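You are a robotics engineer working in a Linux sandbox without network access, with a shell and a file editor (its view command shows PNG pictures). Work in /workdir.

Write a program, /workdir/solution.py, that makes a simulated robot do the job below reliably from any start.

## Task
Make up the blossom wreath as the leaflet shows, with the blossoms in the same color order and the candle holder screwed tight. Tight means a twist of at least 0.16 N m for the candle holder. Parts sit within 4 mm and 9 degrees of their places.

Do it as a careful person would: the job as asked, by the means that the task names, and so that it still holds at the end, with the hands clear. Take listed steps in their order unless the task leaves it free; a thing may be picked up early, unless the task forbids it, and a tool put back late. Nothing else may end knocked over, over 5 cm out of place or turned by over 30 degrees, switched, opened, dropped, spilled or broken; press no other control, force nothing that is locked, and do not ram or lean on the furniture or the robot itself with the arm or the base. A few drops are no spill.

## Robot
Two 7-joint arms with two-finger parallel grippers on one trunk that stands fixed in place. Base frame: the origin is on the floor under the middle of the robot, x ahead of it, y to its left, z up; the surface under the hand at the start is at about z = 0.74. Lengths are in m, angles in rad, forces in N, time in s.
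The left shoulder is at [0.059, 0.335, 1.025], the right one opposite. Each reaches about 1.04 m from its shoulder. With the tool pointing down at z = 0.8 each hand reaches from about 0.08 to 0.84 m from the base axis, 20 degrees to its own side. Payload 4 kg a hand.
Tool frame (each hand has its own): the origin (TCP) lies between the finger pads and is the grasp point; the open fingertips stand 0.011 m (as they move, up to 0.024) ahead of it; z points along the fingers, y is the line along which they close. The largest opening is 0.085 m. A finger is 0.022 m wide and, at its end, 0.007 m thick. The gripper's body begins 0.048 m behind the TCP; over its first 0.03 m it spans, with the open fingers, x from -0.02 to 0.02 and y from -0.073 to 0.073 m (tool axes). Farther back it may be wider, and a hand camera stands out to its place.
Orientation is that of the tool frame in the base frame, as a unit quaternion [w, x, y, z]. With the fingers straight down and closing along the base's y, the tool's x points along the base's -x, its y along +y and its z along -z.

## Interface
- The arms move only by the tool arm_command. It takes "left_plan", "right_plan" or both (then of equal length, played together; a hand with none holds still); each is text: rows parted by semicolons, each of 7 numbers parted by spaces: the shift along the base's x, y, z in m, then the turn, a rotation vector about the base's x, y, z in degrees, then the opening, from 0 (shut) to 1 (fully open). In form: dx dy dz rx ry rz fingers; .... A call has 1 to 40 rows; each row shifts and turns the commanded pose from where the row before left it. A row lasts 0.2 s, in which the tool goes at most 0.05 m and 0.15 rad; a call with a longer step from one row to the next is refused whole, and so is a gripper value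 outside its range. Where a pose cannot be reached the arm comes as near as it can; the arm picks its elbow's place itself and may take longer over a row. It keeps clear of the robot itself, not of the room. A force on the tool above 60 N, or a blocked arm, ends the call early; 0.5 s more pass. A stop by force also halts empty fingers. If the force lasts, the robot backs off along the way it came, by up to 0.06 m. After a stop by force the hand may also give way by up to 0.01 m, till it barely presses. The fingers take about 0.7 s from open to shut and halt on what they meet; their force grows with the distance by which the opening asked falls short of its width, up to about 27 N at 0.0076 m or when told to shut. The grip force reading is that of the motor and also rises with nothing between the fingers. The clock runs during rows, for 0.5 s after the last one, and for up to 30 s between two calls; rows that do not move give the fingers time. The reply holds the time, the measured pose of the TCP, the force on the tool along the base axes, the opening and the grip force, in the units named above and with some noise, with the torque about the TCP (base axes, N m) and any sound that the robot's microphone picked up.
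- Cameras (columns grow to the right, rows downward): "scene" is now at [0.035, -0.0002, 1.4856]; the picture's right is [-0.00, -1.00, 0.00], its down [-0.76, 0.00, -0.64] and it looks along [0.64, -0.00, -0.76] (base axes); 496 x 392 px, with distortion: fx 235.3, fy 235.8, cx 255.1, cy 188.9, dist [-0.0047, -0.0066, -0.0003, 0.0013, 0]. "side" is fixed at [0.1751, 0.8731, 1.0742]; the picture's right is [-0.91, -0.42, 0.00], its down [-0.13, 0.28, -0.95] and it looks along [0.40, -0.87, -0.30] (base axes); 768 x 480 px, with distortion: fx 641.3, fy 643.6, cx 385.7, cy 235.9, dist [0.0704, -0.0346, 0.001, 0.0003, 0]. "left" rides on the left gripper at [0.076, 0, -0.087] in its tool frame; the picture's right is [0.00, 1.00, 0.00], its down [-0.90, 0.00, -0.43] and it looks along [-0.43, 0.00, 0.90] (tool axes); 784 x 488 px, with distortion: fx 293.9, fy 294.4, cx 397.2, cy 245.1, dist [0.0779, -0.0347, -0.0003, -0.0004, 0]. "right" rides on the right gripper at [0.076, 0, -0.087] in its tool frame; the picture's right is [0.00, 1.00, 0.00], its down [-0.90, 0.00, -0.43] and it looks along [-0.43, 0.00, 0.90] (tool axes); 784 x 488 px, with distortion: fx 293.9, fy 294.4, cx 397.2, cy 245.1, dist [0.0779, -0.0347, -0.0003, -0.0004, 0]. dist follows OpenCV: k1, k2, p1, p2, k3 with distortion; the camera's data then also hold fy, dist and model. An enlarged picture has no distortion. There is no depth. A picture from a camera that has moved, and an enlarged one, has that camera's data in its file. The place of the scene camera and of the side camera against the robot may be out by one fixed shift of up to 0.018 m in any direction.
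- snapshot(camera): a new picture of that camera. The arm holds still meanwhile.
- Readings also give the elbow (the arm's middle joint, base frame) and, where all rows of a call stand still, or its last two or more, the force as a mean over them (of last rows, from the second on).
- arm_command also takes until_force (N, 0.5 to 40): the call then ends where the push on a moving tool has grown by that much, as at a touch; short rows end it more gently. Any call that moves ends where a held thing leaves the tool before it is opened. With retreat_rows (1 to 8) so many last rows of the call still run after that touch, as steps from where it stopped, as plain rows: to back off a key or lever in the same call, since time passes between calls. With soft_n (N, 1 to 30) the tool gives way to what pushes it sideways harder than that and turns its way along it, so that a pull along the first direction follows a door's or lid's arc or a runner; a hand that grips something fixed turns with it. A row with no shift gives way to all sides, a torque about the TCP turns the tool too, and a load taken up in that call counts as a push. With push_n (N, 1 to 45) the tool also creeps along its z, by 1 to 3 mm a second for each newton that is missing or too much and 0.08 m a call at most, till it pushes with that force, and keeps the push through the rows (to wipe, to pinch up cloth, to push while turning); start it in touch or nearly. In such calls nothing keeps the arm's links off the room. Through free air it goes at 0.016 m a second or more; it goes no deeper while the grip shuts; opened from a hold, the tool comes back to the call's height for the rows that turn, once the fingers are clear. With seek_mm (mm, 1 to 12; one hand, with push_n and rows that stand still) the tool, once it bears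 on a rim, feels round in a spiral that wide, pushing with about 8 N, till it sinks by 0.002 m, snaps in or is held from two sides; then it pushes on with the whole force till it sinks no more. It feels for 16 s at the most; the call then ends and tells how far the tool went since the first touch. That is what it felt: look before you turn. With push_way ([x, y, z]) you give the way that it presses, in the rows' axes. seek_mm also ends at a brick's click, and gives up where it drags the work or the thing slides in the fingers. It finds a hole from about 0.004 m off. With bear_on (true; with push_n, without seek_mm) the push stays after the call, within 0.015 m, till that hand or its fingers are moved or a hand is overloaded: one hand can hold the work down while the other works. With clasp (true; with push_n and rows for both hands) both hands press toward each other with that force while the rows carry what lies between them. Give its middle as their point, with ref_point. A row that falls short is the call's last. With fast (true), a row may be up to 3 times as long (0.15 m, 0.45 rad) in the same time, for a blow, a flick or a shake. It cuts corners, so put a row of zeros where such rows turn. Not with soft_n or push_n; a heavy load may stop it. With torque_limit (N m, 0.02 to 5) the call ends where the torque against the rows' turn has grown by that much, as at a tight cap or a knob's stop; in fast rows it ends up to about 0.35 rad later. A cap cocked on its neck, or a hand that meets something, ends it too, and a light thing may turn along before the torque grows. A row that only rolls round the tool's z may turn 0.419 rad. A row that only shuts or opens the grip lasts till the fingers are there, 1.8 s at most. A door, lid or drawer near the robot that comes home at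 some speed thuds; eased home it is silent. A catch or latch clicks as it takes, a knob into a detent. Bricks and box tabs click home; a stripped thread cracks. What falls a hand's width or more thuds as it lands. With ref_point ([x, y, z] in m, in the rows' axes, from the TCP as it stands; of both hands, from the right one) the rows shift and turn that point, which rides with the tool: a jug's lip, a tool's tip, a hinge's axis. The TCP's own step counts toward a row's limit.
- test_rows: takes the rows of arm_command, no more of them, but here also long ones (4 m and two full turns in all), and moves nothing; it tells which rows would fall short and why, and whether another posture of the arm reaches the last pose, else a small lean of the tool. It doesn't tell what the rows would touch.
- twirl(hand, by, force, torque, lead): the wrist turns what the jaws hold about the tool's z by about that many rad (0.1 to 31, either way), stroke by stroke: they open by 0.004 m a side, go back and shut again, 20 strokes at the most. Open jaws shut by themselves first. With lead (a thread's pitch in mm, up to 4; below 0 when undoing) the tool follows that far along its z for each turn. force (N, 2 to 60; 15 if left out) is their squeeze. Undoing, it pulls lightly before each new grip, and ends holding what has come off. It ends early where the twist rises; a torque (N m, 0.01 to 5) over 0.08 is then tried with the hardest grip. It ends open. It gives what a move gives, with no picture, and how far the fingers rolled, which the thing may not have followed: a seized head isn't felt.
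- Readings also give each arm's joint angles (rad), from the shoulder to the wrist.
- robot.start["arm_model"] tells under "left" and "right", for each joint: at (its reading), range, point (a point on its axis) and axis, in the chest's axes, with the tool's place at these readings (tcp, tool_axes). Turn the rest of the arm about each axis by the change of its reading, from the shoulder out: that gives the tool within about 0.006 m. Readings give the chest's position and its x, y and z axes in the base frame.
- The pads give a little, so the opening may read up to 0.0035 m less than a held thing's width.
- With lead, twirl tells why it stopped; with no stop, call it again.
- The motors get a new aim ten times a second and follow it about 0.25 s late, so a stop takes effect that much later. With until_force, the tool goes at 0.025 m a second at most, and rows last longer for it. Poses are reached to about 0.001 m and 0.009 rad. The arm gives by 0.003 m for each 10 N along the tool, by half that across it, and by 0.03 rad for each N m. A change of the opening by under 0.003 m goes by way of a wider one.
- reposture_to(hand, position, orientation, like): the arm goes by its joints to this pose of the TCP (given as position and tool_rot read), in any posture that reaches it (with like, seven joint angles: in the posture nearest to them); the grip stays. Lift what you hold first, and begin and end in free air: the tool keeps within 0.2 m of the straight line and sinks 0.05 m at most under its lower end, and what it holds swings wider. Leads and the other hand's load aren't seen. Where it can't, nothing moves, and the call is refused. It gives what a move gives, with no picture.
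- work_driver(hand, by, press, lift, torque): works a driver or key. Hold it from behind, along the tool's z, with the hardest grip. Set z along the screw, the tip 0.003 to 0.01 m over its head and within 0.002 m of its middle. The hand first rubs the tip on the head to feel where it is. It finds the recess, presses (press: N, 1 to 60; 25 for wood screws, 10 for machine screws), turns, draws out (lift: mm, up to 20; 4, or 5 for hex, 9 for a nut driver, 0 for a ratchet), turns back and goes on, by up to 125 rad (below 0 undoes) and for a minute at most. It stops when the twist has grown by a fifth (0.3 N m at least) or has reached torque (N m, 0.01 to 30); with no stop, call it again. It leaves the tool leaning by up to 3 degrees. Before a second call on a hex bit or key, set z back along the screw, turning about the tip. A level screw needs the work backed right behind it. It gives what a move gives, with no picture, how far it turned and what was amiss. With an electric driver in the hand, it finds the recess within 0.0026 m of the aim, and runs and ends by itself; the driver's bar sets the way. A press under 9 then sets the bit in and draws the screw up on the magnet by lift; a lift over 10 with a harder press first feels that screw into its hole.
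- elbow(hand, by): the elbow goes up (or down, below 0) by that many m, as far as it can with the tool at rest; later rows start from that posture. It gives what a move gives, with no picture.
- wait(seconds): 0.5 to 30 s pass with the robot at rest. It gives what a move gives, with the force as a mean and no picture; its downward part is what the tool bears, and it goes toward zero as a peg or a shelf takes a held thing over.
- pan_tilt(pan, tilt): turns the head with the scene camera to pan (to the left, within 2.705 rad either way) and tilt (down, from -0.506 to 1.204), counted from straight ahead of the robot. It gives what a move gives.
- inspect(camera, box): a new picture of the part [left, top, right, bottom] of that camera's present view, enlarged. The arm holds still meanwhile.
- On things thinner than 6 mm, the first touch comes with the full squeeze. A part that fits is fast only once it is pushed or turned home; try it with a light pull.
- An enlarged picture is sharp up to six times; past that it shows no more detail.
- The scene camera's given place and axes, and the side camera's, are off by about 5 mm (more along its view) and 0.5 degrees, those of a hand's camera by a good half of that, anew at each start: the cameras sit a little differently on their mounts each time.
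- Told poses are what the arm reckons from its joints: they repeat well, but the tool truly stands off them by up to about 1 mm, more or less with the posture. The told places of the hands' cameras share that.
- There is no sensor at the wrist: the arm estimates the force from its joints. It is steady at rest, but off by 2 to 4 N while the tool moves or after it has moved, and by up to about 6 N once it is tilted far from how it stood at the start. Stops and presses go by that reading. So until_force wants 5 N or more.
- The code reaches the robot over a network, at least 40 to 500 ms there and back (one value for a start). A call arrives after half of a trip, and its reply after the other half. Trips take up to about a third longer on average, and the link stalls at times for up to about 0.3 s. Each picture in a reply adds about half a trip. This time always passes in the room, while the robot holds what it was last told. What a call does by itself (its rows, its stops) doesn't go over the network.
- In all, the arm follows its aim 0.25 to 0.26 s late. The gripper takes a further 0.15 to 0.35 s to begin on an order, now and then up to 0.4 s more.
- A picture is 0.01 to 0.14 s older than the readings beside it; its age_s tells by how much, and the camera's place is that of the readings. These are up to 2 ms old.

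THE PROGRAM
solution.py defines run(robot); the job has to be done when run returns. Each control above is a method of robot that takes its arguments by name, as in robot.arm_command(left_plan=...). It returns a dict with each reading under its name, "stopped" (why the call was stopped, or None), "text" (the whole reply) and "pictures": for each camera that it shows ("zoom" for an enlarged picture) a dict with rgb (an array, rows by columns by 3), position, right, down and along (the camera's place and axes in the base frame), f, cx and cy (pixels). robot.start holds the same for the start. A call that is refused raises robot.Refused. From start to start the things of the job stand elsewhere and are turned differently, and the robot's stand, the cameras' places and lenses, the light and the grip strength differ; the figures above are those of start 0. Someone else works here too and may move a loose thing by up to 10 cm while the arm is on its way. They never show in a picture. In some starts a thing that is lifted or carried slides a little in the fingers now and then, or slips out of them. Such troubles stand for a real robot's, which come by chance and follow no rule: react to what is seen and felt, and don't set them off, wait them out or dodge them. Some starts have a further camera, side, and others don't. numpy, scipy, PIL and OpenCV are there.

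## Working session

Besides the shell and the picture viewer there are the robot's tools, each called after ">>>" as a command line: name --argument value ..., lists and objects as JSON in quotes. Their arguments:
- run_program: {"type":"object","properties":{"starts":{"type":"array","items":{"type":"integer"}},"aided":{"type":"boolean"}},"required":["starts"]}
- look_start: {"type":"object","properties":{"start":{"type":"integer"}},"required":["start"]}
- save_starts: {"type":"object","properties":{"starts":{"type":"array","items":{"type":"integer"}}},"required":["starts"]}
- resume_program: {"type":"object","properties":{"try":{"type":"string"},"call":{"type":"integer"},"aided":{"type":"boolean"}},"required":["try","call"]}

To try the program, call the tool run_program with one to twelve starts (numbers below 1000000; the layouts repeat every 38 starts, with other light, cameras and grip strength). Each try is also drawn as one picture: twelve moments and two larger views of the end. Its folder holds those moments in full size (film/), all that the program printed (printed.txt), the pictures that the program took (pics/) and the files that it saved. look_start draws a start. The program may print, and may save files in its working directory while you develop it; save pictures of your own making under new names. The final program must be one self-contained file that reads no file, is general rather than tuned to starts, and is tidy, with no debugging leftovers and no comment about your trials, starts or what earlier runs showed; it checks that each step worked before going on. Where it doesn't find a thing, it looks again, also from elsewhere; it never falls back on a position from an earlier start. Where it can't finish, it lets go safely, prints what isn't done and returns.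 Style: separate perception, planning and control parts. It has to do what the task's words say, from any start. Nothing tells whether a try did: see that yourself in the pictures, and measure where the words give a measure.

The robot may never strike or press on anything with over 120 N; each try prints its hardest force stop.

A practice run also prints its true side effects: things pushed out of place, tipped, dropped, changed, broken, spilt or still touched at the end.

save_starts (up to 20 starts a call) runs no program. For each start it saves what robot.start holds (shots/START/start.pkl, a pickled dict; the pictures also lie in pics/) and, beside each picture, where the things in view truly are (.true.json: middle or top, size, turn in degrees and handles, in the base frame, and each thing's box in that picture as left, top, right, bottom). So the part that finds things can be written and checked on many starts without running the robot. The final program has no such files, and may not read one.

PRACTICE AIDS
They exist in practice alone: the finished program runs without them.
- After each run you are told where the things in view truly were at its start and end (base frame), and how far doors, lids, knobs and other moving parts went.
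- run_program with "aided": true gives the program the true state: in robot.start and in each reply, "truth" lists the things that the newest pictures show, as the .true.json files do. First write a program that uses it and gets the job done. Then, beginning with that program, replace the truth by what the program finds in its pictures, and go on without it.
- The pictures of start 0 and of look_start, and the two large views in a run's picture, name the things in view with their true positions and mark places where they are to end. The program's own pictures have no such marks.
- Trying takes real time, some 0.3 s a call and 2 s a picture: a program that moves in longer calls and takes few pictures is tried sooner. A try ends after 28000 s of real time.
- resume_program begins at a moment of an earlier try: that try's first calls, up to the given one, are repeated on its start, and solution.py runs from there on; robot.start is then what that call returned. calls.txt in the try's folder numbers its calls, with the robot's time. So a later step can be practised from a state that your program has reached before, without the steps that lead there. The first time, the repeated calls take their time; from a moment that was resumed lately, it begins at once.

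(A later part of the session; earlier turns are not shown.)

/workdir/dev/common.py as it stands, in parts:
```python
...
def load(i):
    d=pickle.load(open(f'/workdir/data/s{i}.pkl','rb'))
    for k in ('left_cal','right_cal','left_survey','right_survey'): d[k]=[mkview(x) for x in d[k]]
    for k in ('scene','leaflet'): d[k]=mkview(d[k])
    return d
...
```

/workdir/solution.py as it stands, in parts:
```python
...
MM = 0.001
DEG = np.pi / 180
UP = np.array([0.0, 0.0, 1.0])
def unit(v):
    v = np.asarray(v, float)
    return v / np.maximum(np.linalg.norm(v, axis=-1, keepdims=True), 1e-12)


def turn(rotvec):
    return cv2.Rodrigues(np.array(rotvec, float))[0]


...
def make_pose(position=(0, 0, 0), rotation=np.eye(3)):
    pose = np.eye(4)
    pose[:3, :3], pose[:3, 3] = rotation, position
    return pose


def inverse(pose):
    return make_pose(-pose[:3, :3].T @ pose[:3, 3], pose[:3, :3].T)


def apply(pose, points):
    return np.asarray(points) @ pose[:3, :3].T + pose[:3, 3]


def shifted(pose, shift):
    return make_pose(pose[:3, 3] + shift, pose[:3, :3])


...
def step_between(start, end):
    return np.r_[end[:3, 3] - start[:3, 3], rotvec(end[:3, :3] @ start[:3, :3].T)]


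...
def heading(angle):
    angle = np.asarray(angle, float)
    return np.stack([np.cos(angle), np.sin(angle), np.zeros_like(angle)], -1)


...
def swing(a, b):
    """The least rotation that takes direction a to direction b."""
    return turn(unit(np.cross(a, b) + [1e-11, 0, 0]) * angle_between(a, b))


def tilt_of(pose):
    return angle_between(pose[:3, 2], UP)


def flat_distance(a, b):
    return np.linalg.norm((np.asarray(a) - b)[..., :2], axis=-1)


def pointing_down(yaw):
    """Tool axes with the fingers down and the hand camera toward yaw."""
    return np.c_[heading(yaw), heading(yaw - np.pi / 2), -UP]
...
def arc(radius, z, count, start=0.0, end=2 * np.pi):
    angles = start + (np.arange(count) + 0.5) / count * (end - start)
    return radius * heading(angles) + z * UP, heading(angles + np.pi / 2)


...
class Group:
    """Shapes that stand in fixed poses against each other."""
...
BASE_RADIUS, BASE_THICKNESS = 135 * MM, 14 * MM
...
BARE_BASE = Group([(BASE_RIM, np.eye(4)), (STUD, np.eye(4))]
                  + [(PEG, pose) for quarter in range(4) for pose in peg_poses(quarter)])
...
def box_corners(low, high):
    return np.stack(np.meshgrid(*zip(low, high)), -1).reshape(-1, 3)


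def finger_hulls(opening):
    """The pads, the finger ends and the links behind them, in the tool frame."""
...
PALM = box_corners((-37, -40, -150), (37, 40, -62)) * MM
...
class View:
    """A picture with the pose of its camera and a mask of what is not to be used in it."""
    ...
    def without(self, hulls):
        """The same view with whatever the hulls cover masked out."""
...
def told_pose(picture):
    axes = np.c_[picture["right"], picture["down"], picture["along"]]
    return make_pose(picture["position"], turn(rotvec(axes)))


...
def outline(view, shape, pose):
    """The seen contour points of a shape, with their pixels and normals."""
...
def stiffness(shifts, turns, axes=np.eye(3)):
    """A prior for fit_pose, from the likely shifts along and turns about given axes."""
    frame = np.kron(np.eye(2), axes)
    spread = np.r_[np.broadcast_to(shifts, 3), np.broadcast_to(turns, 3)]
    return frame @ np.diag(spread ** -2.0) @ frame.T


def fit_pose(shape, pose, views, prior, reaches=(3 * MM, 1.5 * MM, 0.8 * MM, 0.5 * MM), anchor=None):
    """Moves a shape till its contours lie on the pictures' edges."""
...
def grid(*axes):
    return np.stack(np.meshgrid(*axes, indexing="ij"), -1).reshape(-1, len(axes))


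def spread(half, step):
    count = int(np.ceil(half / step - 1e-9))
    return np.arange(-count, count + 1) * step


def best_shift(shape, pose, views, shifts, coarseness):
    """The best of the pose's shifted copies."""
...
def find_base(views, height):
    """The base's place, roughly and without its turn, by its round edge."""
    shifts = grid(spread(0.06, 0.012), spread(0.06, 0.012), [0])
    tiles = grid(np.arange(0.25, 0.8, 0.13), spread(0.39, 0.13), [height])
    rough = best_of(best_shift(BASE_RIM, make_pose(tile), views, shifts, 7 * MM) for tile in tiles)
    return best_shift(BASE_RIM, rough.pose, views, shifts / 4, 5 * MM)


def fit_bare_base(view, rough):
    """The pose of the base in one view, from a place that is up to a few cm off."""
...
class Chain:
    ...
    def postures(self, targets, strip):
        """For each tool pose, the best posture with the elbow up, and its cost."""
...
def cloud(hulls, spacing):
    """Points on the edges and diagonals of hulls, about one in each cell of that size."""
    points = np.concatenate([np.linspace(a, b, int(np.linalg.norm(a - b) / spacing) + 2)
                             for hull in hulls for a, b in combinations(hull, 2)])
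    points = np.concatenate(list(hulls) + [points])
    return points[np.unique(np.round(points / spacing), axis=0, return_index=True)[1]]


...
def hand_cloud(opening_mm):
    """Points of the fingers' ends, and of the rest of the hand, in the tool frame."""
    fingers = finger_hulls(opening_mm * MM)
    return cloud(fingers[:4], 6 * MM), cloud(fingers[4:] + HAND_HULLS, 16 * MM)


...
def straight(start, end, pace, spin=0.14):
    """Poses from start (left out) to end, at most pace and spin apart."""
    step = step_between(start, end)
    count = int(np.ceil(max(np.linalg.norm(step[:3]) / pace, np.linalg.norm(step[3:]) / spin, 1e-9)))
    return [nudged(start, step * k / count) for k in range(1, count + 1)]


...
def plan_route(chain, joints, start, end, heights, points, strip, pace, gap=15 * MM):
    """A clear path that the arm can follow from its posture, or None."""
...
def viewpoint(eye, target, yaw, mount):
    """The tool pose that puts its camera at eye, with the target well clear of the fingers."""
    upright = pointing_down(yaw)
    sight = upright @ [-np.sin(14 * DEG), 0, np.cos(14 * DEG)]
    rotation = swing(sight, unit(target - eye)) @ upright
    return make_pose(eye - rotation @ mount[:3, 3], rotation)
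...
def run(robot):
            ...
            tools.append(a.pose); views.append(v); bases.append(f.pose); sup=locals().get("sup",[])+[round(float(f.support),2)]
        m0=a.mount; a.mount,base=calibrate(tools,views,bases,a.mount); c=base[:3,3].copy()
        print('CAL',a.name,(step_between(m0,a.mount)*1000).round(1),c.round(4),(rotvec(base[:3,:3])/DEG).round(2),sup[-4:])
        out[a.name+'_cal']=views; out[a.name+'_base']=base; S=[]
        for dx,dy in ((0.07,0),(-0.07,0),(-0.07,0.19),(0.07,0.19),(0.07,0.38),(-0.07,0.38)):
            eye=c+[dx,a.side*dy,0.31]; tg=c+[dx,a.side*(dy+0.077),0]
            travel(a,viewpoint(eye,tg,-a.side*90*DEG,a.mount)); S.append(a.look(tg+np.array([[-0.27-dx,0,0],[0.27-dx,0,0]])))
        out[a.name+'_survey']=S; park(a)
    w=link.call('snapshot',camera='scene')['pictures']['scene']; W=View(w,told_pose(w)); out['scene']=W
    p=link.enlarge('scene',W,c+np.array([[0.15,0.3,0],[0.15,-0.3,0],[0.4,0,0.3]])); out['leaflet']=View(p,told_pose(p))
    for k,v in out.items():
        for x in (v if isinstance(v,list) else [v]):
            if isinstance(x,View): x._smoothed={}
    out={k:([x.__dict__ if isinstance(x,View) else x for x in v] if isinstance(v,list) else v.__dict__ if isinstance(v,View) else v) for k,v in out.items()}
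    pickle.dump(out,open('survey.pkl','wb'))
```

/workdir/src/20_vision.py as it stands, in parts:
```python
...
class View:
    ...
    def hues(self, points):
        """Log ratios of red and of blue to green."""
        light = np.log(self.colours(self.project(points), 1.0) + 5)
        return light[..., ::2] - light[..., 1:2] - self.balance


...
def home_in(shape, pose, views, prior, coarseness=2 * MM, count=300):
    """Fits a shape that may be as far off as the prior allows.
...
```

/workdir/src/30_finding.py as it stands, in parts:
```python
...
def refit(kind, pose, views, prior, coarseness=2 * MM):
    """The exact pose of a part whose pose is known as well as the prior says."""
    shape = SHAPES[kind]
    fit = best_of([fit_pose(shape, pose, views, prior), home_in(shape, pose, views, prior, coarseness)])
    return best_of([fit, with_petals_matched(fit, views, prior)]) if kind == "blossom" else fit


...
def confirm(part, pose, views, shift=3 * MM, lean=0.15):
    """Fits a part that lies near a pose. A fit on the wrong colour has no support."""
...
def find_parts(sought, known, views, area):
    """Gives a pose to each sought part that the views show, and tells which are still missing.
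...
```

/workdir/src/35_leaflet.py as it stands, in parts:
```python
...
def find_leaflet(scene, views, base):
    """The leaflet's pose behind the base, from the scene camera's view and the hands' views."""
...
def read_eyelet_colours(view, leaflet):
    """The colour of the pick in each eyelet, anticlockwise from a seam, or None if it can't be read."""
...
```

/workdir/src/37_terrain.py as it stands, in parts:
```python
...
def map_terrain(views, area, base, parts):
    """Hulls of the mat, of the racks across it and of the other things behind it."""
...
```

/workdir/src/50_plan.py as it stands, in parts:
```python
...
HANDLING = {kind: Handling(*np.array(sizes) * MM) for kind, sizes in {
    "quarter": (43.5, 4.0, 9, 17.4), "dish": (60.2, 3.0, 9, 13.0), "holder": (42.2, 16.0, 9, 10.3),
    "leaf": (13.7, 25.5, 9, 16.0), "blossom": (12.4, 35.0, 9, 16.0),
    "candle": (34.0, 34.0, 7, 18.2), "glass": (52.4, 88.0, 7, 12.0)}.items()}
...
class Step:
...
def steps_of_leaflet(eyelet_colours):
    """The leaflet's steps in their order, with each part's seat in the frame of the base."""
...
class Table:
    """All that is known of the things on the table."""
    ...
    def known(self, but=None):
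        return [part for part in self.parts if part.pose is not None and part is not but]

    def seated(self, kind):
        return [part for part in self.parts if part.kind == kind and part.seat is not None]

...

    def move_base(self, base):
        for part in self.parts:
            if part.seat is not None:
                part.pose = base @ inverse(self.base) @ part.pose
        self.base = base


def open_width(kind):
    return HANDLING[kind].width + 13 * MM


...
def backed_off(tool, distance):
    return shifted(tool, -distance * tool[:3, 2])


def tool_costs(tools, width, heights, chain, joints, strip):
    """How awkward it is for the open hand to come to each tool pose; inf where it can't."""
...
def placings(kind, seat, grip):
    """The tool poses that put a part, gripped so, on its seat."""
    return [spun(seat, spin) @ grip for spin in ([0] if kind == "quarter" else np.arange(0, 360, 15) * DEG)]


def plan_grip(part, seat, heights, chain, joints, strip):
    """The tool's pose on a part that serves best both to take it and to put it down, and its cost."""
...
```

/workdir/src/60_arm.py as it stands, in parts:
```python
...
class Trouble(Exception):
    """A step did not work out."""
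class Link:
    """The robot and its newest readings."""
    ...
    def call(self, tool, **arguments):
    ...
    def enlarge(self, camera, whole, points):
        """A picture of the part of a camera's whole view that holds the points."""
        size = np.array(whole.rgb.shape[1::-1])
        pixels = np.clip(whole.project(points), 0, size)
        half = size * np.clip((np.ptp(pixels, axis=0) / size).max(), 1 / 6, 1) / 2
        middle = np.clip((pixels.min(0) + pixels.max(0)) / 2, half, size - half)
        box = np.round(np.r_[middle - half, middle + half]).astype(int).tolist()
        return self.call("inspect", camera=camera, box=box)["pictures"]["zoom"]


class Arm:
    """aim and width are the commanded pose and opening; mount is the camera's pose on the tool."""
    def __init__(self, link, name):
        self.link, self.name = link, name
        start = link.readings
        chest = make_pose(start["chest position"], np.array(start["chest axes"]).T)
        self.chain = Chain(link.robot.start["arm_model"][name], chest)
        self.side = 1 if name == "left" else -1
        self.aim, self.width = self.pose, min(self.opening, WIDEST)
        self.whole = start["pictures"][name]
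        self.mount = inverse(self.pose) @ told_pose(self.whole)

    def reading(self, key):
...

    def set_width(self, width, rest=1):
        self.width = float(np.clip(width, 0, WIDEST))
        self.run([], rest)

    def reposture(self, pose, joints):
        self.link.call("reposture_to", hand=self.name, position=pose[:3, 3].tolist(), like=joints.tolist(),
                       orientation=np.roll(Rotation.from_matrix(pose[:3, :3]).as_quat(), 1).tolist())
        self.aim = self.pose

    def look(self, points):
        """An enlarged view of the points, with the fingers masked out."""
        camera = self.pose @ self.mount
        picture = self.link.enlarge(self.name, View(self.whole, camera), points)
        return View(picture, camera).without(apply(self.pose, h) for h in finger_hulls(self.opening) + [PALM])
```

```bash
cd /workdir && python - <<'E'
s=open('src/60_arm.py').read()
s=s.replace('''        self.mount = inverse(self.pose) @ told_pose(self.whole)
''','''        self.mount, self.balance = inverse(self.pose) @ told_pose(self.whole), 0.0
''')
s=s.replace('''    def set_width(self''','''    def glide(self, poses, rest=2):
        """Goes through the poses in free air."""
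        stopped = self.run(poses, rest)
        if stopped:
            raise Trouble(f"the {self.name} arm was stopped: {stopped}")
        if rest:
            self.aim = self.pose

    def settle(self, pose, pace=0.02):
        """Brings the tool, in free air, exactly to a pose near by."""
        for _ in range(4):
            self.glide(straight(self.aim, pose, pace))
            if np.linalg.norm(step_between(self.pose, pose)[:3] * [1, 1, 0.5]) < 0.3 * MM:
                break

    def set_width(self''')
s=s.replace('''        return View(picture, camera).without(apply(self.pose, h) for h in finger_hulls(self.opening) + [PALM])''','''        hand = [apply(self.pose, hull) for hull in finger_hulls(self.opening) + [PALM]]
        return View(picture, camera, self.balance).without(hand)''')
open('src/60_arm.py','w').write(s)

s=open('src/50_plan.py').read()
s=s.replace('''    def move_base(self, base):''','''    def fittings(self):
        """What still shows of the base: its rim, the free pegs and the stud."""
        covered = [part.seat[:3, 3] for part in self.seated("quarter") + self.seated("holder")]
        return Group([(shape, pose) for shape, pose in BARE_BASE.members[1:]
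                      if all(flat_distance(pose[:3, 3], place) > 0.04 for place in covered)])

    def host(self, step):
        """The part that a step's part goes into, or None if it goes onto the base."""
        kind = {"leaf": "quarter", "blossom": "quarter", "candle": "holder", "glass": "dish"}.get(step.kind)
        return min(self.seated(kind), key=lambda part: flat_distance(part.seat[:3, 3], step.seat[:3, 3]), default=None)

    def move_base(self, base):''')
open('src/50_plan.py','w').write(s)
E
cat > src/38_closeup.py <<'E'
# =============================================================================
# Perception: close looks with one hand camera
# =============================================================================


def sight_lying(part, view):
    """The exact pose of a part that lies about where it was last seen, or None if it is gone."""
    fit = confirm(part, part.pose, [view], (2 * MM, 2 * MM, 0.7 * MM), 0.06)
    if fit.support < SURE[part.kind]:
        shifts = grid(spread(0.015, 1.5 * MM), spread(0.015, 1.5 * MM), [0])
        fit = best_of([fit, confirm(part, best_shift(part.shape, part.pose, [view], shifts, MM).pose, [view])])
    return fit.pose if fit.support > FAIR * SURE[part.kind] else None


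def sight_held(part, tool, view):
    """The exact pose of a part between the pads, along which it may have slid or turned, or None."""
    lever = apply(tool, 0.015 * UP) - part.pose[:3, 3]
    fits = []
    for slide, swivel in ((1.5 * MM, 0.04), (5 * MM, 0.2)):
        prior = stiffness((slide, 0.3 * MM, slide), (0.01, swivel, 0.05), tool[:3, :3], lever)
        fits.append(refit(part.kind, part.pose, [view], prior))
        if fits[-1].support > SURE[part.kind]:
            break
    return best_of(fits).pose if best_of(fits).support > FAIR * SURE[part.kind] else None


def sight_fixed(shape, pose, view, near):
    """The exact pose of something on the base, which can only slide on the mat, or None."""
    prior = stiffness((2 * MM, 2 * MM, 0.02 * MM), (1e-4, 1e-4, 0.01), lever=near - pose[:3, 3])
    fit = best_of([fit_pose(shape, pose, [view], prior), home_in(shape, pose, [view], prior)])
    return fit.pose if fit.support > 0.3 else None
E
cat > src/70_job.py <<'E'
# =============================================================================
# Control: one hand's work at the table
# =============================================================================

# The camera's side, its lean and its distance for the views that calibrate it.
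CALIBRATION_VIEWS = ((170, 14, 0.30), (140, 38, 0.31), (80, -12, 0.28), (-10, 14, 0.26))
# Ahead and outward from the base: the places over which a hand looks at its half of the table.
SURVEY_PLACES = ((0.07, 0), (-0.07, 0), (-0.07, 0.19), (0.07, 0.19), (0.07, 0.38), (-0.07, 0.38))


def levelled(pose):
    return make_pose(pose[:3, 3], swing(pose[:3, 2], UP) @ pose[:3, :3])


class Hand:
    """held is the part between the fingers, and grip the tool's pose on that part."""

    def __init__(self, arm, table):
        self.arm, self.table = arm, table
        self.held, self.grip, self.parked = None, None, False

    @property
    def strip(self):
        return self.table.strip(self.arm.side)

    def travel(self, target, rest=2):
        arm, self.parked = self.arm, False
        points = np.concatenate(hand_cloud(round(max(arm.opening, arm.width) / MM)))
        if self.held:
            points = np.r_[points, apply(inverse(self.grip), cloud(self.held.shape.hulls, 8 * MM))]
        heights, pace = self.table.heights(but=self.held), 0.03 if self.held else 0.045

        def route():
            return plan_route(arm.chain, arm.joints, arm.aim, target, heights, points, self.strip, pace)

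        path = route()
        if path is None:
            here, there = (shifted(pose, max(0, self.table.middle[2] + 0.3 - pose[2, 3]) * UP)
                           for pose in (arm.aim, target))
            joints, cost = arm.chain.postures(there, self.strip)
            if not np.isfinite(cost[0]):
                raise Trouble(f"the {arm.name} hand can't get there")
            arm.glide(straight(arm.aim, here, pace), rest=0)
            arm.reposture(there, joints[0])
            path = route() or straight(arm.aim, target, pace)
        arm.glide(path, rest)

    def park(self):
        if not self.parked:
            side, middle = self.arm.side, self.table.middle
            self.travel(make_pose([0.40, middle[1] + side * 0.42, middle[2] + 0.3], pointing_down(-side * 90 * DEG)), 0)
            self.parked = True

    def view_from(self, eye, target, yaw, points):
        self.travel(viewpoint(eye, target, yaw, self.arm.mount))
        return self.arm.look(points)

    def calibrate(self):
        """Finds how the camera sits on the hand, how it sees colours, and where the base is."""
        arm, base = self.arm, self.table.base
        middle = base[:3, 3].copy()
        tools, views, bases = [], [], []
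        for side, lean, distance in CALIBRATION_VIEWS:
            yaw = -arm.side * side * DEG
            eye = middle + distance * (heading(yaw) * np.sin(lean * DEG) + UP * np.cos(lean * DEG))
            views.append(self.view_from(eye, middle, yaw, middle + arc(0.15, 0, 16)[0]))
            base = fit_bare_base(views[-1], base).pose
            tools.append(arm.pose)
            bases.append(base)
        arm.mount, base = calibrate(tools, views, bases, arm.mount)
        arm.balance = np.median(views[0].hues(base[:3, 3] + arc(0.07, 0, 100)[0]), 0)
        self.table.base = levelled(base)

    def survey(self):
        """Views of this hand's half of the table."""
        side, views = self.arm.side, []
        for ahead, outward in SURVEY_PLACES:
            below = self.table.middle + [ahead, side * outward, BASE_THICKNESS]
            target = below + [0, side * 0.077, 0]
            ends = target + np.outer([-0.27 - ahead, 0.27 - ahead], heading(0))
            views.append(self.view_from(below + 0.31 * UP, target, -side * 90 * DEG, ends))
        return views

    def look_at(self, points, *parts):
        """A close view in which all parts but the named ones are masked out, as far as they stand in front."""
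        view = self.arm.look(points)
        top = min([part.middle[2] for part in parts] + [points[:, 2].min() + 0.01])
        return view.without(hull for other in self.table.known() if other not in parts and other.kind != "glass"
                            for hull in other.hulls if hull[:, 2].max() > top + 5 * MM)

    def take(self, part, grip):
        arm, handling = self.arm, HANDLING[part.kind]
        arm.width = open_width(part.kind)
        tool = part.pose @ grip
        self.travel(backed_off(tool, 0.075))
        seen = sight_lying(part, self.look_at(around(part, 0.02), part))
        if seen is None:
            raise Lost(part)
        part.pose = seen
        self.grip = regripped(part, grip, tool)
        tool = part.pose @ self.grip
        arm.settle(backed_off(tool, 0.025))
        if arm.slide(tool, 4 * MM, until_force=9):
            arm.slide(backed_off(tool, 0.05), 0.02)
            raise Trouble(f"the fingers met something at the {part}")
        arm.set_width(handling.width - handling.squeeze, rest=2)
        if abs(arm.opening - handling.width + 1.5 * MM) > 3.5 * MM:
            self.let_go(part.kind)
            raise Trouble(f"the fingers missed the {part}")
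        self.held = part
        self.grip = centred_grip(part, arm.pose)
        way = part.pose[:3, 2] if tilt_of(part.pose) < 20 * DEG else UP
        arm.glide(straight(arm.aim, shifted(arm.aim, 0.022 * way), 6 * MM), rest=0)

    def let_go(self, kind):
        self.arm.set_width(open_width(kind), rest=2)
        self.held = None
        self.arm.glide(straight(self.arm.aim, backed_off(self.arm.aim, 0.07), 0.015))

    def line_up(self, step):
        """Looks at the held part and at its seat, and gives the tool's pose with the part seated."""
        arm, table, part = self.arm, self.table, self.held
        host, depth = table.host(step), HANDLING[step.kind].depth
        tools = placings(step.kind, table.base @ step.seat, self.grip)
        costs = tool_costs(tools, open_width(step.kind), table.heights(but=part), arm.chain, arm.joints, self.strip)
        tool = tools[costs.argmin()]
        seat = tool @ inverse(self.grip)
        aside = -0.045 * seat[:3, 0] if step.kind == "quarter" else -0.03 * unit(tool[:3, 0] * [1, 1, 0])
        self.travel(shifted(tool, aside + (depth + 0.035) * UP))
        part.pose = arm.pose @ inverse(self.grip)
        entry = seat[:3, 3] + depth * UP
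        view = self.look_at(np.r_[around(part, 0.005), entry + arc(0.035, 0, 8)[0]], part, *filter(None, [host]))
        held = sight_held(part, arm.pose, view)
        if held is None:
            raise Trouble(f"the {part} is not seen in the hand")
        part.pose, self.grip = held, inverse(held) @ arm.pose
        shape, pose = (host.shape, host.pose) if host else (table.fittings(), table.base)
        seen = sight_fixed(shape, pose, view.without(part.hulls), entry)
        if seen is None:
            raise Trouble(f"the seat of the {part} is not where it was")
        place = seen @ inverse(host.seat if host else np.eye(4)) @ step.seat
        seat = levelled(place) if step.kind == "quarter" else make_pose(place[:3, 3], levelled(held)[:3, :3])
        return seat @ self.grip

    def put(self, step):
        arm, part, depth = self.arm, self.held, HANDLING[step.kind].depth
        tool = self.line_up(step)
        arm.glide(straight(arm.aim, shifted(tool, (arm.aim[2, 3] - tool[2, 3]) * UP), 0.02), rest=0)
        arm.settle(shifted(tool, (depth + 3 * MM) * UP))
        arm.slide(shifted(tool, -5 * MM * UP), 2.5 * MM, until_force=9)
        print(part, "short by", round((arm.pose[2, 3] - tool[2, 3]) / MM, 1))
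        if step.kind == "holder":
            for _ in range(4):
                reply = arm.link.call("twirl", hand=arm.name, by=31, force=15, torque=0.25, lead=1.0)
                arm.aim = arm.pose
                if reply["stopped"]:
                    break
        part.pose = tool @ inverse(self.grip)
        self.let_go(step.kind)
        seen = sight_lying(part, self.look_at(around(part, 0.01), part))
        if seen is not None:
            print("   off", (step_between(part.pose, seen) / [MM, MM, MM, DEG, DEG, DEG]).round(1))
            part.pose = seen
        part.seat = step.seat


class Lost(Trouble):
    def __init__(self, part):
        super().__init__(f"the {part} is not where it was")
        self.part = part


def around(part, margin):
    points = np.concatenate(part.hulls)
    return box_corners(points.min(0) - [margin, margin, 0], points.max(0) + [margin, margin, 0])


def regripped(part, grip, tool):
    """The grip, turned about a round part so that the tool stays as near as it can to its pose."""
    if part.kind == "quarter":
        return grip
    rest = (inverse(part.pose) @ tool @ inverse(grip))[:3, :3]
    return make_pose(rotation=turn(UP * np.arctan2(rest[1, 0] - rest[0, 1], rest[0, 0] + rest[1, 1]))) @ grip


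def centred_grip(part, tool):
    """The tool's pose on a part that the closing pads have centred between them."""
    held = inverse(tool) @ part.pose
    middle = apply(held, HANDLING[part.kind].low * UP)
    rotation = swing(held[:3, 2], unit(held[:3, 2] * [1, 0, 1])) @ held[:3, :3]
    return inverse(make_pose(middle * [1, 0, 1] - HANDLING[part.kind].low * rotation[:, 2], rotation))


# =============================================================================
# Control: the whole job
# =============================================================================


class Job:
    def __init__(self, robot):
        self.link = Link(robot)
        pictures = [p for camera, p in robot.start["pictures"].items() if camera != "side"]
        self.table = Table(find_base([View(p, told_pose(p)) for p in pictures], 0.76).pose)
        self.hands = [Hand(Arm(self.link, name), self.table) for name in ("left", "right")]
        self.steps = []

    def use(self, hand):
        for other in self.hands:
            if other is not hand:
                other.park()
        return hand

    def study_table(self):
        table, views = self.table, []
        for hand in self.hands:
            self.use(hand).calibrate()
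            table.middle = table.base[:3, 3] - BASE_THICKNESS * UP
            views += hand.survey()
        self.use(None)
        picture = self.link.call("snapshot", camera="scene")["pictures"]["scene"]
        scene = View(picture, told_pose(picture))
        table.leaflet = find_leaflet(scene, views[:4] + views[6:10], table.base).pose
        picture = self.link.enlarge("scene", scene, apply(table.leaflet, LEAFLET_CORNERS))
        self.steps = steps_of_leaflet(read_eyelet_colours(View(picture, told_pose(picture)), table.leaflet))
        area = table.area(table.middle, (0.3, 0.56))
        find_parts(table.parts, [], views, area)
        table.terrain = map_terrain(views, area, table.base, table.known())

    def choose(self, step):
        table, options = self.table, []
        for part in table.known():
            if (part.kind, part.colour) == (step.kind, step.colour) and part.seat is None:
                hand = self.hands[int(part.middle[1] < table.middle[1])]
                grip, cost = plan_grip(part, table.base @ step.seat, table.heights(but=part), hand.arm.chain,
                                       hand.arm.joints, hand.strip)
                options.append((cost, hand, part, grip))
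        return min(options, key=lambda option: option[0])[1:]

    def do(self, step):
        hand, part, grip = self.choose(step)
        self.use(hand).take(part, grip)
        hand.put(step)


def run(robot):
    job = Job(robot)
    job.study_table()
    for step in job.steps:
        job.do(step)
E
cat > dev/hook.py <<'E'

# ---------------- development hook ----------------
import os as _os, pickle as _pk, re as _re, time as _time
np.set_printoptions(suppress=True, linewidth=200)
_S = int(_re.search(r'start(\d+)', _os.getcwd()).group(1)) if 'start' in _os.getcwd() else -1
_log = open('log.txt', 'w', buffering=1); _n = [0]
def log(*a): print(*a, file=_log)
_call = Link.call
def _logged(self, tool, **k):
    _n[0] += 1
    r = _call(self, tool, **k)
    h = k.get('hand') or ('left' if 'left_plan' in k else 'right' if 'right_plan' in k else None)
    if h and 'clock' in r:
        opt = {a: b for a, b in k.items() if 'plan' not in a and a not in ('hand', 'like', 'orientation', 'position')}
        extra = [l for l in r['text'].split('\n') if not _re.match(r'(left_|right_|clock|chest|head)', l) and l.strip()]
        log(f"#{_n[0]} t{r['clock']:.1f} {h[0]} {tool if tool != 'arm_command' else k[h + '_plan'].count(';') + 1} {opt or ''} p{(np.array(r[h + '_position']) * 1000).round(1)} F{np.round(r[h + '_contact_force'], 1)} o{r[h + '_opening'] * 1000:.1f} g{r[h + '_gripper_force']:.0f}", ' | '.join(extra)[:400])
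    return r
Link.call = _logged
def _draw(view, items, name):
    im = view.rgb.copy(); im[view.clear == 0] = im[view.clear == 0] * 0.7
    for k, (shape, pose) in enumerate(items):
        for u in outline(view, shape, pose)[2]: cv2.circle(im, tuple((u * 16).astype(int)), 12, (255, 0, 0) if k == 0 else (0, 0, 255), -1, cv2.LINE_AA, 4)
    cv2.imwrite(f'{_n[0]:04d}_{name}.jpg', im[..., ::-1], [cv2.IMWRITE_JPEG_QUALITY, 88])
_fits = []
_best_of = best_of
def best_of(fits):
    f = _best_of(fits); _fits.append(f); return f
def _wrap(name, get):
    f = globals()[name]
    def g(*a):
        shape, pose, view, label = get(*a); t = _time.process_time(); _fits.clear(); r = f(*a)
        fit = _fits[-1]
        log(f"   {name} #{_n[0]} {label} sup {fit.support:.2f} d{(step_between(pose, fit.pose) / [MM, MM, MM, DEG, DEG, DEG]).round(1)} tilt {tilt_of(fit.pose) / DEG:.1f} at {(fit.pose[:3, 3] / MM).round(1)} {'NONE' if r is None else ''} {_time.process_time() - t:.1f}s")
        _draw(view, [(shape, fit.pose)], name[6:])
        v = copy(view); v.smoothed = {}; v.rgb = None; v.clear = np.packbits(v.clear)
        _pk.dump((label, pose, fit.pose, v.__dict__, [x for x in a if isinstance(x, np.ndarray)]), open(f'{_n[0]:04d}_{name[6:]}.pkl', 'wb'))
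        return r
    globals()[name] = g
_wrap('sight_lying', lambda p, v: (p.shape, p.pose, v, str(p)))
_wrap('sight_held', lambda p, t, v: (p.shape, p.pose, v, str(p)))
_wrap('sight_fixed', lambda s, p, v, n: (s, p, v, ''))
_study = Job.study_table
def _cached(self):
    f = f'/workdir/data/state{_S}.pkl'; T = self.table
    if CACHE and _os.path.exists(f):
        T.base, T.middle, T.leaflet, T.terrain, poses, steps, arms = _pk.load(open(f, 'rb'))
        for p, q in zip(T.parts, poses): p.pose = q
        self.steps = [Step(*s) for s in steps]
        for h, a in zip(self.hands, arms): h.arm.mount, h.arm.balance = a
    else:
        _study(self)
        _pk.dump((T.base, T.middle, T.leaflet, T.terrain, [p.pose for p in T.parts], [(s.kind, s.colour, s.seat) for s in self.steps], [(h.arm.mount, h.arm.balance) for h in self.hands]), open('state.pkl', 'wb'))
    for p in T.parts: log(p, None if p.pose is None else ((p.pose[:3, 3] / MM).round(1), round(tilt_of(p.pose) / DEG)))
    self.steps = KEEP(self.steps)
Job.study_table = _cached
CACHE = True
KEEP = lambda steps: steps
E
cat > build.sh <<'E'
#!/bin/bash
# usage: build.sh [extra python lines]
cd /workdir; for f in runs/*/state.pkl; do [ -f $f ] && cp -n $f data/state$(dirname $f | sed 's/.*start//').pkl; done
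for f in src/*.py; do cat $f; echo; echo; done | sed -e :a -e '/^\n*$/{$d;N;ba' -e '}' > solution.py
if [ "$1" != final ]; then cat dev/hook.py >> solution.py; printf '%s\n' "$@" >> solution.py; fi
python -m py_compile solution.py
E
chmod +x build.sh; ./build.sh
```

```text
(no output)
```

>>> run_program --starts '[4]'

```text
start 4: the program crashed; ended at 423 s after 177 calls; force stops 0; side effects: none; picture: runs/010_start4/film.png
truly, at the start (base frame, m): wreath base middle [0.465, -0.05, 0.764], turned -90.0 degrees; ring quarter middle [0.338, 0.275, 0.757], turned 0.0 degrees; ring quarter middle [0.414, 0.275, 0.757], turned 0.0 degrees; ring quarter middle [0.49, 0.275, 0.757], turned 0.0 degrees; ring quarter middle [0.566, 0.275, 0.757], turned 0.0 degrees; blossom pick middle [0.286, -0.123, 0.77], turned -174.0 degrees; leaf pick middle [0.31, -0.358, 0.767], turned 34.0 degrees; blossom pick middle [0.43, -0.504, 0.762], turned -104.0 degrees; blossom pick middle [0.527, -0.521, 0.762], turned -34.0 degrees; leaf pick middle [0.413, -0.254, 0.769], turned 26.0 degrees; blossom pick middle [0.49, -0.255, 0.772], turned 55.0 degrees; blossom pick middle [0.49, -0.34, 0.772], turned 84.0 degrees; leaf pick middle [0.569, -0.252, 0.769], turned 113.0 degrees; blossom pick middle [0.305, -0.508, 0.762], turned -115.0 degrees; blossom pick middle [0.49, -0.425, 0.772], turned 171.0 degrees; leaf pick middle [0.567, -0.341, 0.769], turned -160.0 degrees
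truly, at the end (base frame, m): wreath base middle [0.465, -0.05, 0.764], turned -90.0 degrees; ring quarter middle [0.394, 0.021, 0.771], turned 135.0 degrees; ring quarter middle [0.395, -0.121, 0.771], turned -135.0 degrees; ring quarter middle [0.535, -0.121, 0.771], turned -45.0 degrees; ring quarter middle [0.536, 0.02, 0.771], turned 45.0 degrees; blossom pick middle [0.286, -0.123, 0.77], turned -174.0 degrees; leaf pick middle [0.31, -0.358, 0.767], turned 34.0 degrees; blossom pick middle [0.43, -0.504, 0.762], turned -104.0 degrees; blossom pick middle [0.527, -0.521, 0.762], turned -34.0 degrees; leaf pick middle [0.547, 0.033, 0.783], turned 61.0 degrees; blossom pick middle [0.49, -0.255, 0.772], turned 55.0 degrees; blossom pick middle [0.49, -0.34, 0.772], turned 84.0 degrees; leaf pick middle [0.569, -0.252, 0.769], turned 113.0 degrees; blossom pick middle [0.305, -0.508, 0.762], turned -115.0 degrees; blossom pick middle [0.49, -0.425, 0.772], turned 171.0 degrees; leaf pick middle [0.567, -0.341, 0.769], turned -160.0 degrees
green quarter short by -0.2
   off [ 0.3  0.  -0.  -0.1 -0.   0.1]
green quarter short by -0.5
   off [-0.7  0.1 -0.2  0.3  0.2 -0.4]
green quarter short by -0.6
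   off [-0.4  0.2 -0.4  0.   0.   0. ]
green quarter short by -0.3
   off [-0.  -0.7 -0.3 -0.1  0.1  0.1]
brass dish short by -1.2
   off [ 1.1 -0.9 -0.1  0.  -0.5  0. ]
brass holder short by 2.8
   off [ 0.7 -0.4 -0.5 -0.2 -0.2 -0. ]
green leaf short by 0.2
   off [ 0.8  0.5 -0.3  0.1 -0.6  0. ]
Traceback (most recent call last):
  File "solution.py", line 1767, in run
    job.do(step)
    ~~~~~~^^^^^^
  File "solution.py", line 1759, in do
    self.use(hand).take(part, grip)
    ~~~~~~~~~~~~~~~~~~~^^^^^^^^^^^^
  File "solution.py", line 1616, in take
    raise Lost(part)
<run_path>.Lost: the green leaf is not where it was
```

```bash
cd /workdir/runs/010_start4 && grep -n "sight_lying" log.txt | head -2 | cut -c1-30; awk '/sight_lying/{n++} n>=1 && n<=2' log.txt | cut -c1-330 | head -20; echo ...; awk '/brass dish sup/{f=1} f' log.txt | cut -c1-420
```

```text
45:   sight_lying #47 green qu
64:   sight_lying #65 green qu
   sight_lying #47 green quarter sup 0.87 d[0.1 0.3 0.5 0.1 0.  0.1] tilt 0.1 at [428.1 275.3 748. ]  0.1s
#48 t110.8 l 5  p[428.2 274.8 798.9] F[ 0.7 -0.3  0.5] o56.4 g0 left joints allow a turn about the tool's z of: [5.934, -2.443]
#49 t112.1 l 3  p[428.5 275.8 799.1] F[ 0.4 -0.3  0.7] o56.4 g0 left joints allow a turn about the tool's z of: [5.934, -2.443]
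#50 t113.4 l 3  p[428.1 274.5 799.2] F[ 0.7 -0.7  0.3] o56.4 g0 left joints allow a turn about the tool's z of: [5.934, -2.443]
#51 t114.7 l 3  p[427.4 275.8 798.1] F[ 0.7 -0.8  0.4] o56.4 g0 left joints allow a turn about the tool's z of: [5.934, -2.443]
#52 t116.8 l 7 {'until_force': 9} p[428.3 275.  773.5] F[ 0.7 -0.2  1. ] o56.4 g0 left joints allow a turn about the tool's z of: [5.934, -2.443]
#53 t118.9 l 2  p[428.4 275.  773.9] F[0.6 0.3 0.9] o42.3 g29 left joints allow a turn about the tool's z of: [5.934, -2.443]
#54 t120.4 l 4  p[428.7 275.2 796.3] F[ 0.6 -0.1 -0.5] o42.3 g29 left joints allow a turn about the tool's z of: [5.934, -2.443]
#55 t125.0 l 19  p[416.4 -97.8 840.8] F[0.5 0.4 0.2] o42.3 g28 left joints allow a turn about the tool's z of: [3.84, -3.665]
   sight_held #56 green quarter sup 0.76 d[-0.1 -0.3  0.2  0.1  0.2 -0.2] tilt 0.4 at [416.5 -98.1 815.1]  0.1s
   sight_fixed #56  sup 0.79 d[ 0.8 -1.9  0.   0.  -0.  -0.1] tilt 0.0 at [465.5 -50.7 762.4]  0.2s
#57 t126.9 l 3  p[ 385.5 -129.7  840. ] F[ 0.5 -0.8 -0.6] o42.3 g28 left joints allow a turn about the tool's z of: [3.84, -3.491]
#58 t128.4 l 4  p[ 385.7 -129.9  808.4] F[ 0.5 -0.5 -0.4] o42.3 g28 left joints allow a turn about the tool's z of: [3.84, -3.491]
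#59 t129.7 l 3  p[ 384.5 -130.6  808.2] F[0.7 0.2 0.1] o42.3 g28 left joints allow a turn about the tool's z of: [4.014, -3.491]
#60 t130.9 l 3  p[ 385.5 -130.6  808.7] F[ 1.3 -0.5 -1.1] o42.3 g28 left joints allow a turn about the tool's z of: [3.84, -3.491]
#61 t132.2 l 3  p[ 385.3 -130.2  808.3] F[ 1.3 -0.9  0.1] o42.3 g28 left joints allow a turn about the tool's z of: [4.014, -3.491]
#62 t135.4 l 11 {'until_force': 9} p[ 385.2 -130.4  787.9] F[ 0.9 -0.4  0.1] o42.3 g29 left joints allow a turn about the tool's z of: [4.014, -3.491] | stopped in row 11 (left hand): the force on the tool changed by as much as was asked; the commanded pose now lies on the row's line, as far along as the tool got
#63 t136.9 l 2  p[ 385.1 -130.4  787.9] F[ 0.7 -0.8  0.2] o56.4 g0 left joints allow a turn about the tool's z of: [4.014, -3.491]
#64 t139.0 l 7  p[ 385.  -130.2  858.1] F[1.2 0.2 0. ] o56.4 g0 left joints allow a turn about the tool's z of: [3.84, -3.491]
   sight_lying #65 green quarter sup 0.79 d[ 0.3  0.  -0.  -0.1 -0.   0.1] tilt 0.1 at [ 385.5 -130.9  762.4]  0.1s
...
   sight_lying #121 brass dish sup 0.55 d[ 0.6  0.1  0.4 -1.7 -0.6  0. ] tilt 1.5 at [322.4 137.3 747.3]  0.2s
#122 t241.7 l 5  p[323.4 137.7 793.8] F[ 0.6 -1.   0.8] o73.6 g0 left joints allow a turn about the tool's z of: [4.363, -4.189]
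#123 t243.8 l 7 {'until_force': 9} p[323.3 137.9 769.3] F[ 0.3 -0.1  0.5] o73.6 g0 left joints allow a turn about the tool's z of: [4.363, -4.189]
#124 t245.8 l 2  p[323.2 137.8 769.6] F[0.4 0.3 0.1] o60.0 g29 left joints allow a turn about the tool's z of: [4.363, -4.189]
#125 t247.3 l 4  p[323.7 137.8 791.1] F[0.  0.  0.1] o60.0 g28 left joints allow a turn about the tool's z of: [4.363, -4.189]
#126 t250.1 l 10  p[438.1 -33.6 833.1] F[ 1.   0.2 -0.4] o60.0 g28 left joints allow a turn about the tool's z of: [4.014, -3.491]
   sight_held #127 brass dish sup 0.55 d[ 0.1  0.1  0.3  0.3 -0.8  0.1] tilt 1.0 at [438.2 -33.5 811.1]  0.2s
   sight_fixed #127  sup 0.59 d[ 0.8 -1.4 -0.  -0.  -0.   0. ] tilt 0.0 at [465.4 -50.2 762.4]  0.0s
#128 t251.7 l 2  p[466.6 -50.  833.4] F[-0.3 -0.5 -0.1] o60.0 g29 left joints allow a turn about the tool's z of: [4.014, -3.491]
#129 t253.2 l 4  p[466.3 -50.3 800.3] F[-0.1 -0.6  0. ] o60.0 g29 left joints allow a turn about the tool's z of: [4.014, -3.491]
#130 t254.4 l 3  p[465.5 -50.5 800.4] F[ 0.6 -1.2 -0.8] o60.0 g28 left joints allow a turn about the tool's z of: [4.014, -3.491]
#131 t257.0 l 9 {'until_force': 9} p[465.9 -50.5 783.2] F[-0.3  1.2  5.6] o60.0 g28 left joints allow a turn about the tool's z of: [4.014, -3.491]
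#132 t258.9 l 2  p[465.9 -50.5 783.3] F[ 0.7 -0.3  0.3] o74.0 g0 left joints allow a turn about the tool's z of: [4.014, -3.491]
#133 t261.0 l 7  p[466.9 -50.3 850.1] F[ 0.1 -1.1 -0.7] o74.0 g0 left joints allow a turn about the tool's z of: [4.014, -3.491]
   sight_lying #134 brass dish sup 0.59 d[ 1.1 -0.9 -0.1  0.  -0.5  0. ] tilt 0.5 at [466.5 -51.2 762.3]  0.2s
#135 t263.8 l 7  p[406.5 136.4 860.5] F[ 1.  -0.6  0.3] o55.2 g0 left joints allow a turn about the tool's z of: [4.363, -3.84]
   sight_lying #136 brass holder sup 0.62 d[-0.5 -0.1  0.3 -0.6  1.1  0. ] tilt 0.7 at [407.3 137.1 748. ]  0.1s
#137 t265.8 l 5  p[407.6 137.1 811. ] F[ 0.4 -0.2  0.8] o55.2 g0 left joints allow a turn about the tool's z of: [4.363, -3.84]
#138 t267.1 l 3  p[408.7 137.4 811. ] F[-0.1 -0.6 -0.2] o55.2 g0 left joints allow a turn about the tool's z of: [4.363, -3.84]
#139 t268.4 l 3  p[407.5 137.7 811.1] F[ 0.  -0.8 -0.4] o55.2 g0 left joints allow a turn about the tool's z of: [4.363, -3.84]
#140 t269.6 l 3  p[408.4 136.5 811.3] F[0.5 0.  0.1] o55.2 g0 left joints allow a turn about the tool's z of: [4.363, -3.84]
#141 t271.7 l 7 {'until_force': 9} p[407.9 137.1 785.5] F[ 1.3 -1.2  0.3] o55.2 g0 left joints allow a turn about the tool's z of: [4.363, -3.84]
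#142 t273.9 l 2  p[407.7 137.2 786.6] F[ 1.2 -1.2  2.7] o40.4 g28 left joints allow a turn about the tool's z of: [4.363, -3.84]
#143 t275.4 l 4  p[407.9 137.4 808.1] F[ 0.8 -1.5 -1.1] o40.4 g29 left joints allow a turn about the tool's z of: [4.363, -3.84]
#144 t277.9 l 8  p[438.9 -33.9 848.3] F[ 0.3 -1.   0.9] o40.4 g28 left joints allow a turn about the tool's z of: [4.014, -3.665]
   sight_held #145 brass holder sup 0.63 d[ 0.3 -0.   0.1  0.1 -0.7  0.1] tilt 0.8 at [439.2 -34.3 809.8]  0.2s
   sight_fixed #145  sup 0.37 d[ 0.3 -1.3 -0.  -0.   0.   0. ] tilt 0.0 at [464.9 -50.2 762.4]  0.0s
#146 t279.5 l 2  p[464.8 -49.4 848.4] F[ 0.2 -1.   0.4] o40.4 g28 left joints allow a turn about the tool's z of: [4.014, -3.491]
#147 t281.0 l 4  p[465.1 -49.5 817.5] F[-0.1  0.1  0.2] o40.4 g28 left joints allow a turn about the tool's z of: [4.014, -3.491]
#148 t282.2 l 3  p[464.9 -50.1 816.7] F[-0.2  0.3 -0.5] o40.4 g28 left joints allow a turn about the tool's z of: [4.014, -3.491]
#149 t284.5 l 8 {'until_force': 9} p[464.8 -50.1 806.4] F[ 1.6 -0.4  0.8] o40.4 g28 left joints allow a turn about the tool's z of: [4.014, -3.491] | stopped in row 8 (left hand): the force on the tool changed by as much as was asked; the commanded pose now lies on the row's line, as far along as the tool got
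#150 t350.7 l twirl {'by': 31, 'force': 15, 'torque': 0.25, 'lead': 1.0} p[465.5 -50.1 805.8] F[ 0.7 -0.2  0.8] o60.8 g0 fingers rolled: 16.232 | strokes: 6
#151 t378.6 l twirl {'by': 31, 'force': 15, 'torque': 0.25, 'lead': 1.0} p[465.8 -50.1 805.6] F[ 0.8 -0.8 -0.2] o60.8 g0 fingers rolled: 2.513 | strokes: 3 | stopped: the twist at the wrist rose to the torque asked for
#152 t380.6 l 2  p[465.8 -50.1 805.6] F[ 0.8 -0.9 -0.7] o55.2 g0 left joints allow a turn about the tool's z of: [1.396, -6.109]
#153 t382.6 l 7  p[467.2 -50.4 875.6] F[ 1.1 -0.8 -0.2] o55.2 g0 left joints allow a turn about the tool's z of: [1.396, -5.934]
   sight_lying #154 brass holder sup 0.63 d[ 0.7 -0.4 -0.5 -0.2 -0.2 -0. ] tilt 0.3 at [465.7 -50.6 764.6]  0.2s
#155 t387.1 l 11  p[ 399.7  372.2 1048.9] F[ 0.5 -0.1  0.1] o55.2 g0 left joints allow a turn about the tool's z of: [1.396, -4.712]
#156 t389.7 r 9  p[ 409.7 -254.5  875.3] F[2.4 0.  0.2] o27.2 g0 right joints allow a turn about the tool's z of: [6.283, -2.269]
   sight_lying #157 green leaf sup 0.65 d[ 0.5 -0.  -0.1 -0.4 -0.7  0.2] tilt 0.8 at [ 410.4 -253.8  749.8]  0.2s
#158 t391.9 r 5  p[ 410.2 -254.6  824.8] F[ 4.  -0.2 -0.4] o27.2 g0 right joints allow a turn about the tool's z of: [6.283, -2.269]
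#159 t393.1 r 3  p[ 409.3 -253.3  824. ] F[2.  0.7 0.9] o27.2 g0 right joints allow a turn about the tool's z of: [6.283, -2.269]
#160 t394.4 r 3  p[ 409.  -254.2  824.2] F[ 2.8 -0.2 -0.1] o27.2 g0 right joints allow a turn about the tool's z of: [6.283, -2.094]
#161 t395.7 r 3  p[ 409.8 -254.   825.3] F[ 1.6 -0.3 -0.2] o27.2 g0 right joints allow a turn about the tool's z of: [6.283, -2.269]
#162 t397.8 r 7 {'until_force': 9} p[ 409.3 -254.   798.9] F[ 3.9  0.8 -0.4] o27.2 g0 right joints allow a turn about the tool's z of: [6.283, -2.094]
#163 t399.5 r 2  p[ 409.6 -253.9  799.2] F[ 3.3  0.  -0.7] o13.2 g22 right joints allow a turn about the tool's z of: [6.283, -2.094]
#164 t400.9 r 4  p[ 409.6 -254.3  821.4] F[ 1.5 -1.1 -0.8] o13.2 g22 right joints allow a turn about the tool's z of: [6.283, -2.269]
#165 t404.7 r 14  p[573.2  23.6 863.5] F[ 1.5 -0.6 -0.8] o13.2 g22 right joints allow a turn about the tool's z of: [5.934, -1.047]
   sight_held #166 green leaf sup 0.59 d[ 0.  -0.1  0.6  0.3  0.3 -0.1] tilt 0.6 at [573.3  23.7 814.7]  0.2s
   sight_fixed #166  sup 0.68 d[-0.7  1.9 -0.   0.  -0.  -0. ] tilt 0.2 at [544.6  31.1 762.1]  0.1s
#167 t406.4 r 2  p[544.1  31.  863.9] F[ 4.1 -1.6  0.1] o13.2 g22 right joints allow a turn about the tool's z of: [5.934, -1.222]
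#168 t407.8 r 4  p[544.4  31.  832.2] F[ 2.6 -0.3 -2.2] o13.2 g21 right joints allow a turn about the tool's z of: [5.934, -1.222]
#169 t409.1 r 3  p[544.4  31.  832.4] F[ 3.4 -0.6 -1.2] o13.2 g22 right joints allow a turn about the tool's z of: [5.934, -1.222]
#170 t410.4 r 3  p[544.2  32.  831.6] F[ 1.8 -1.4 -0.1] o13.2 g22 right joints allow a turn about the tool's z of: [5.934, -1.222]
#171 t411.7 r 3  p[544.1  31.4 832.2] F[ 1.   0.9 -1.2] o13.2 g22 right joints allow a turn about the tool's z of: [5.934, -1.222]
#172 t414.8 r 10 {'until_force': 9} p[544.5  31.7 813.1] F[ 1.8 -2.9  2.5] o13.2 g22 right joints allow a turn about the tool's z of: [5.934, -1.396] | stopped in row 10 (right hand): the force on the tool changed by as much as was asked; the commanded pose now lies on the row's line, as far along as the tool got
#173 t416.4 r 2  p[544.5  31.8 813.1] F[ 2.7 -2.8  0.9] o27.2 g0 right joints allow a turn about the tool's z of: [5.934, -1.396]
#174 t418.5 r 7  p[543.7  31.  883.3] F[ 3.8 -1.4 -1.4] o27.2 g0 right joints allow a turn about the tool's z of: [5.934, -1.222]
   sight_lying #175 green leaf sup 0.75 d[ 0.8  0.5 -0.3  0.1 -0.6  0. ] tilt 0.6 at [545.4  31.6 763.8]  0.2s
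#176 t422.4 r 11  p[ 570.7 -339.1  873.6] F[ 3.2 -0.1  0. ] o27.2 g0 right joints allow a turn about the tool's z of: [6.283, -1.571]
   sight_lying #177 green leaf sup 0.00 d[-0.5 -0.5  0.1 -0.8  0.7  0.1] tilt 1.1 at [ 569.9 -339.7  749.8] NONE 0.4s
```

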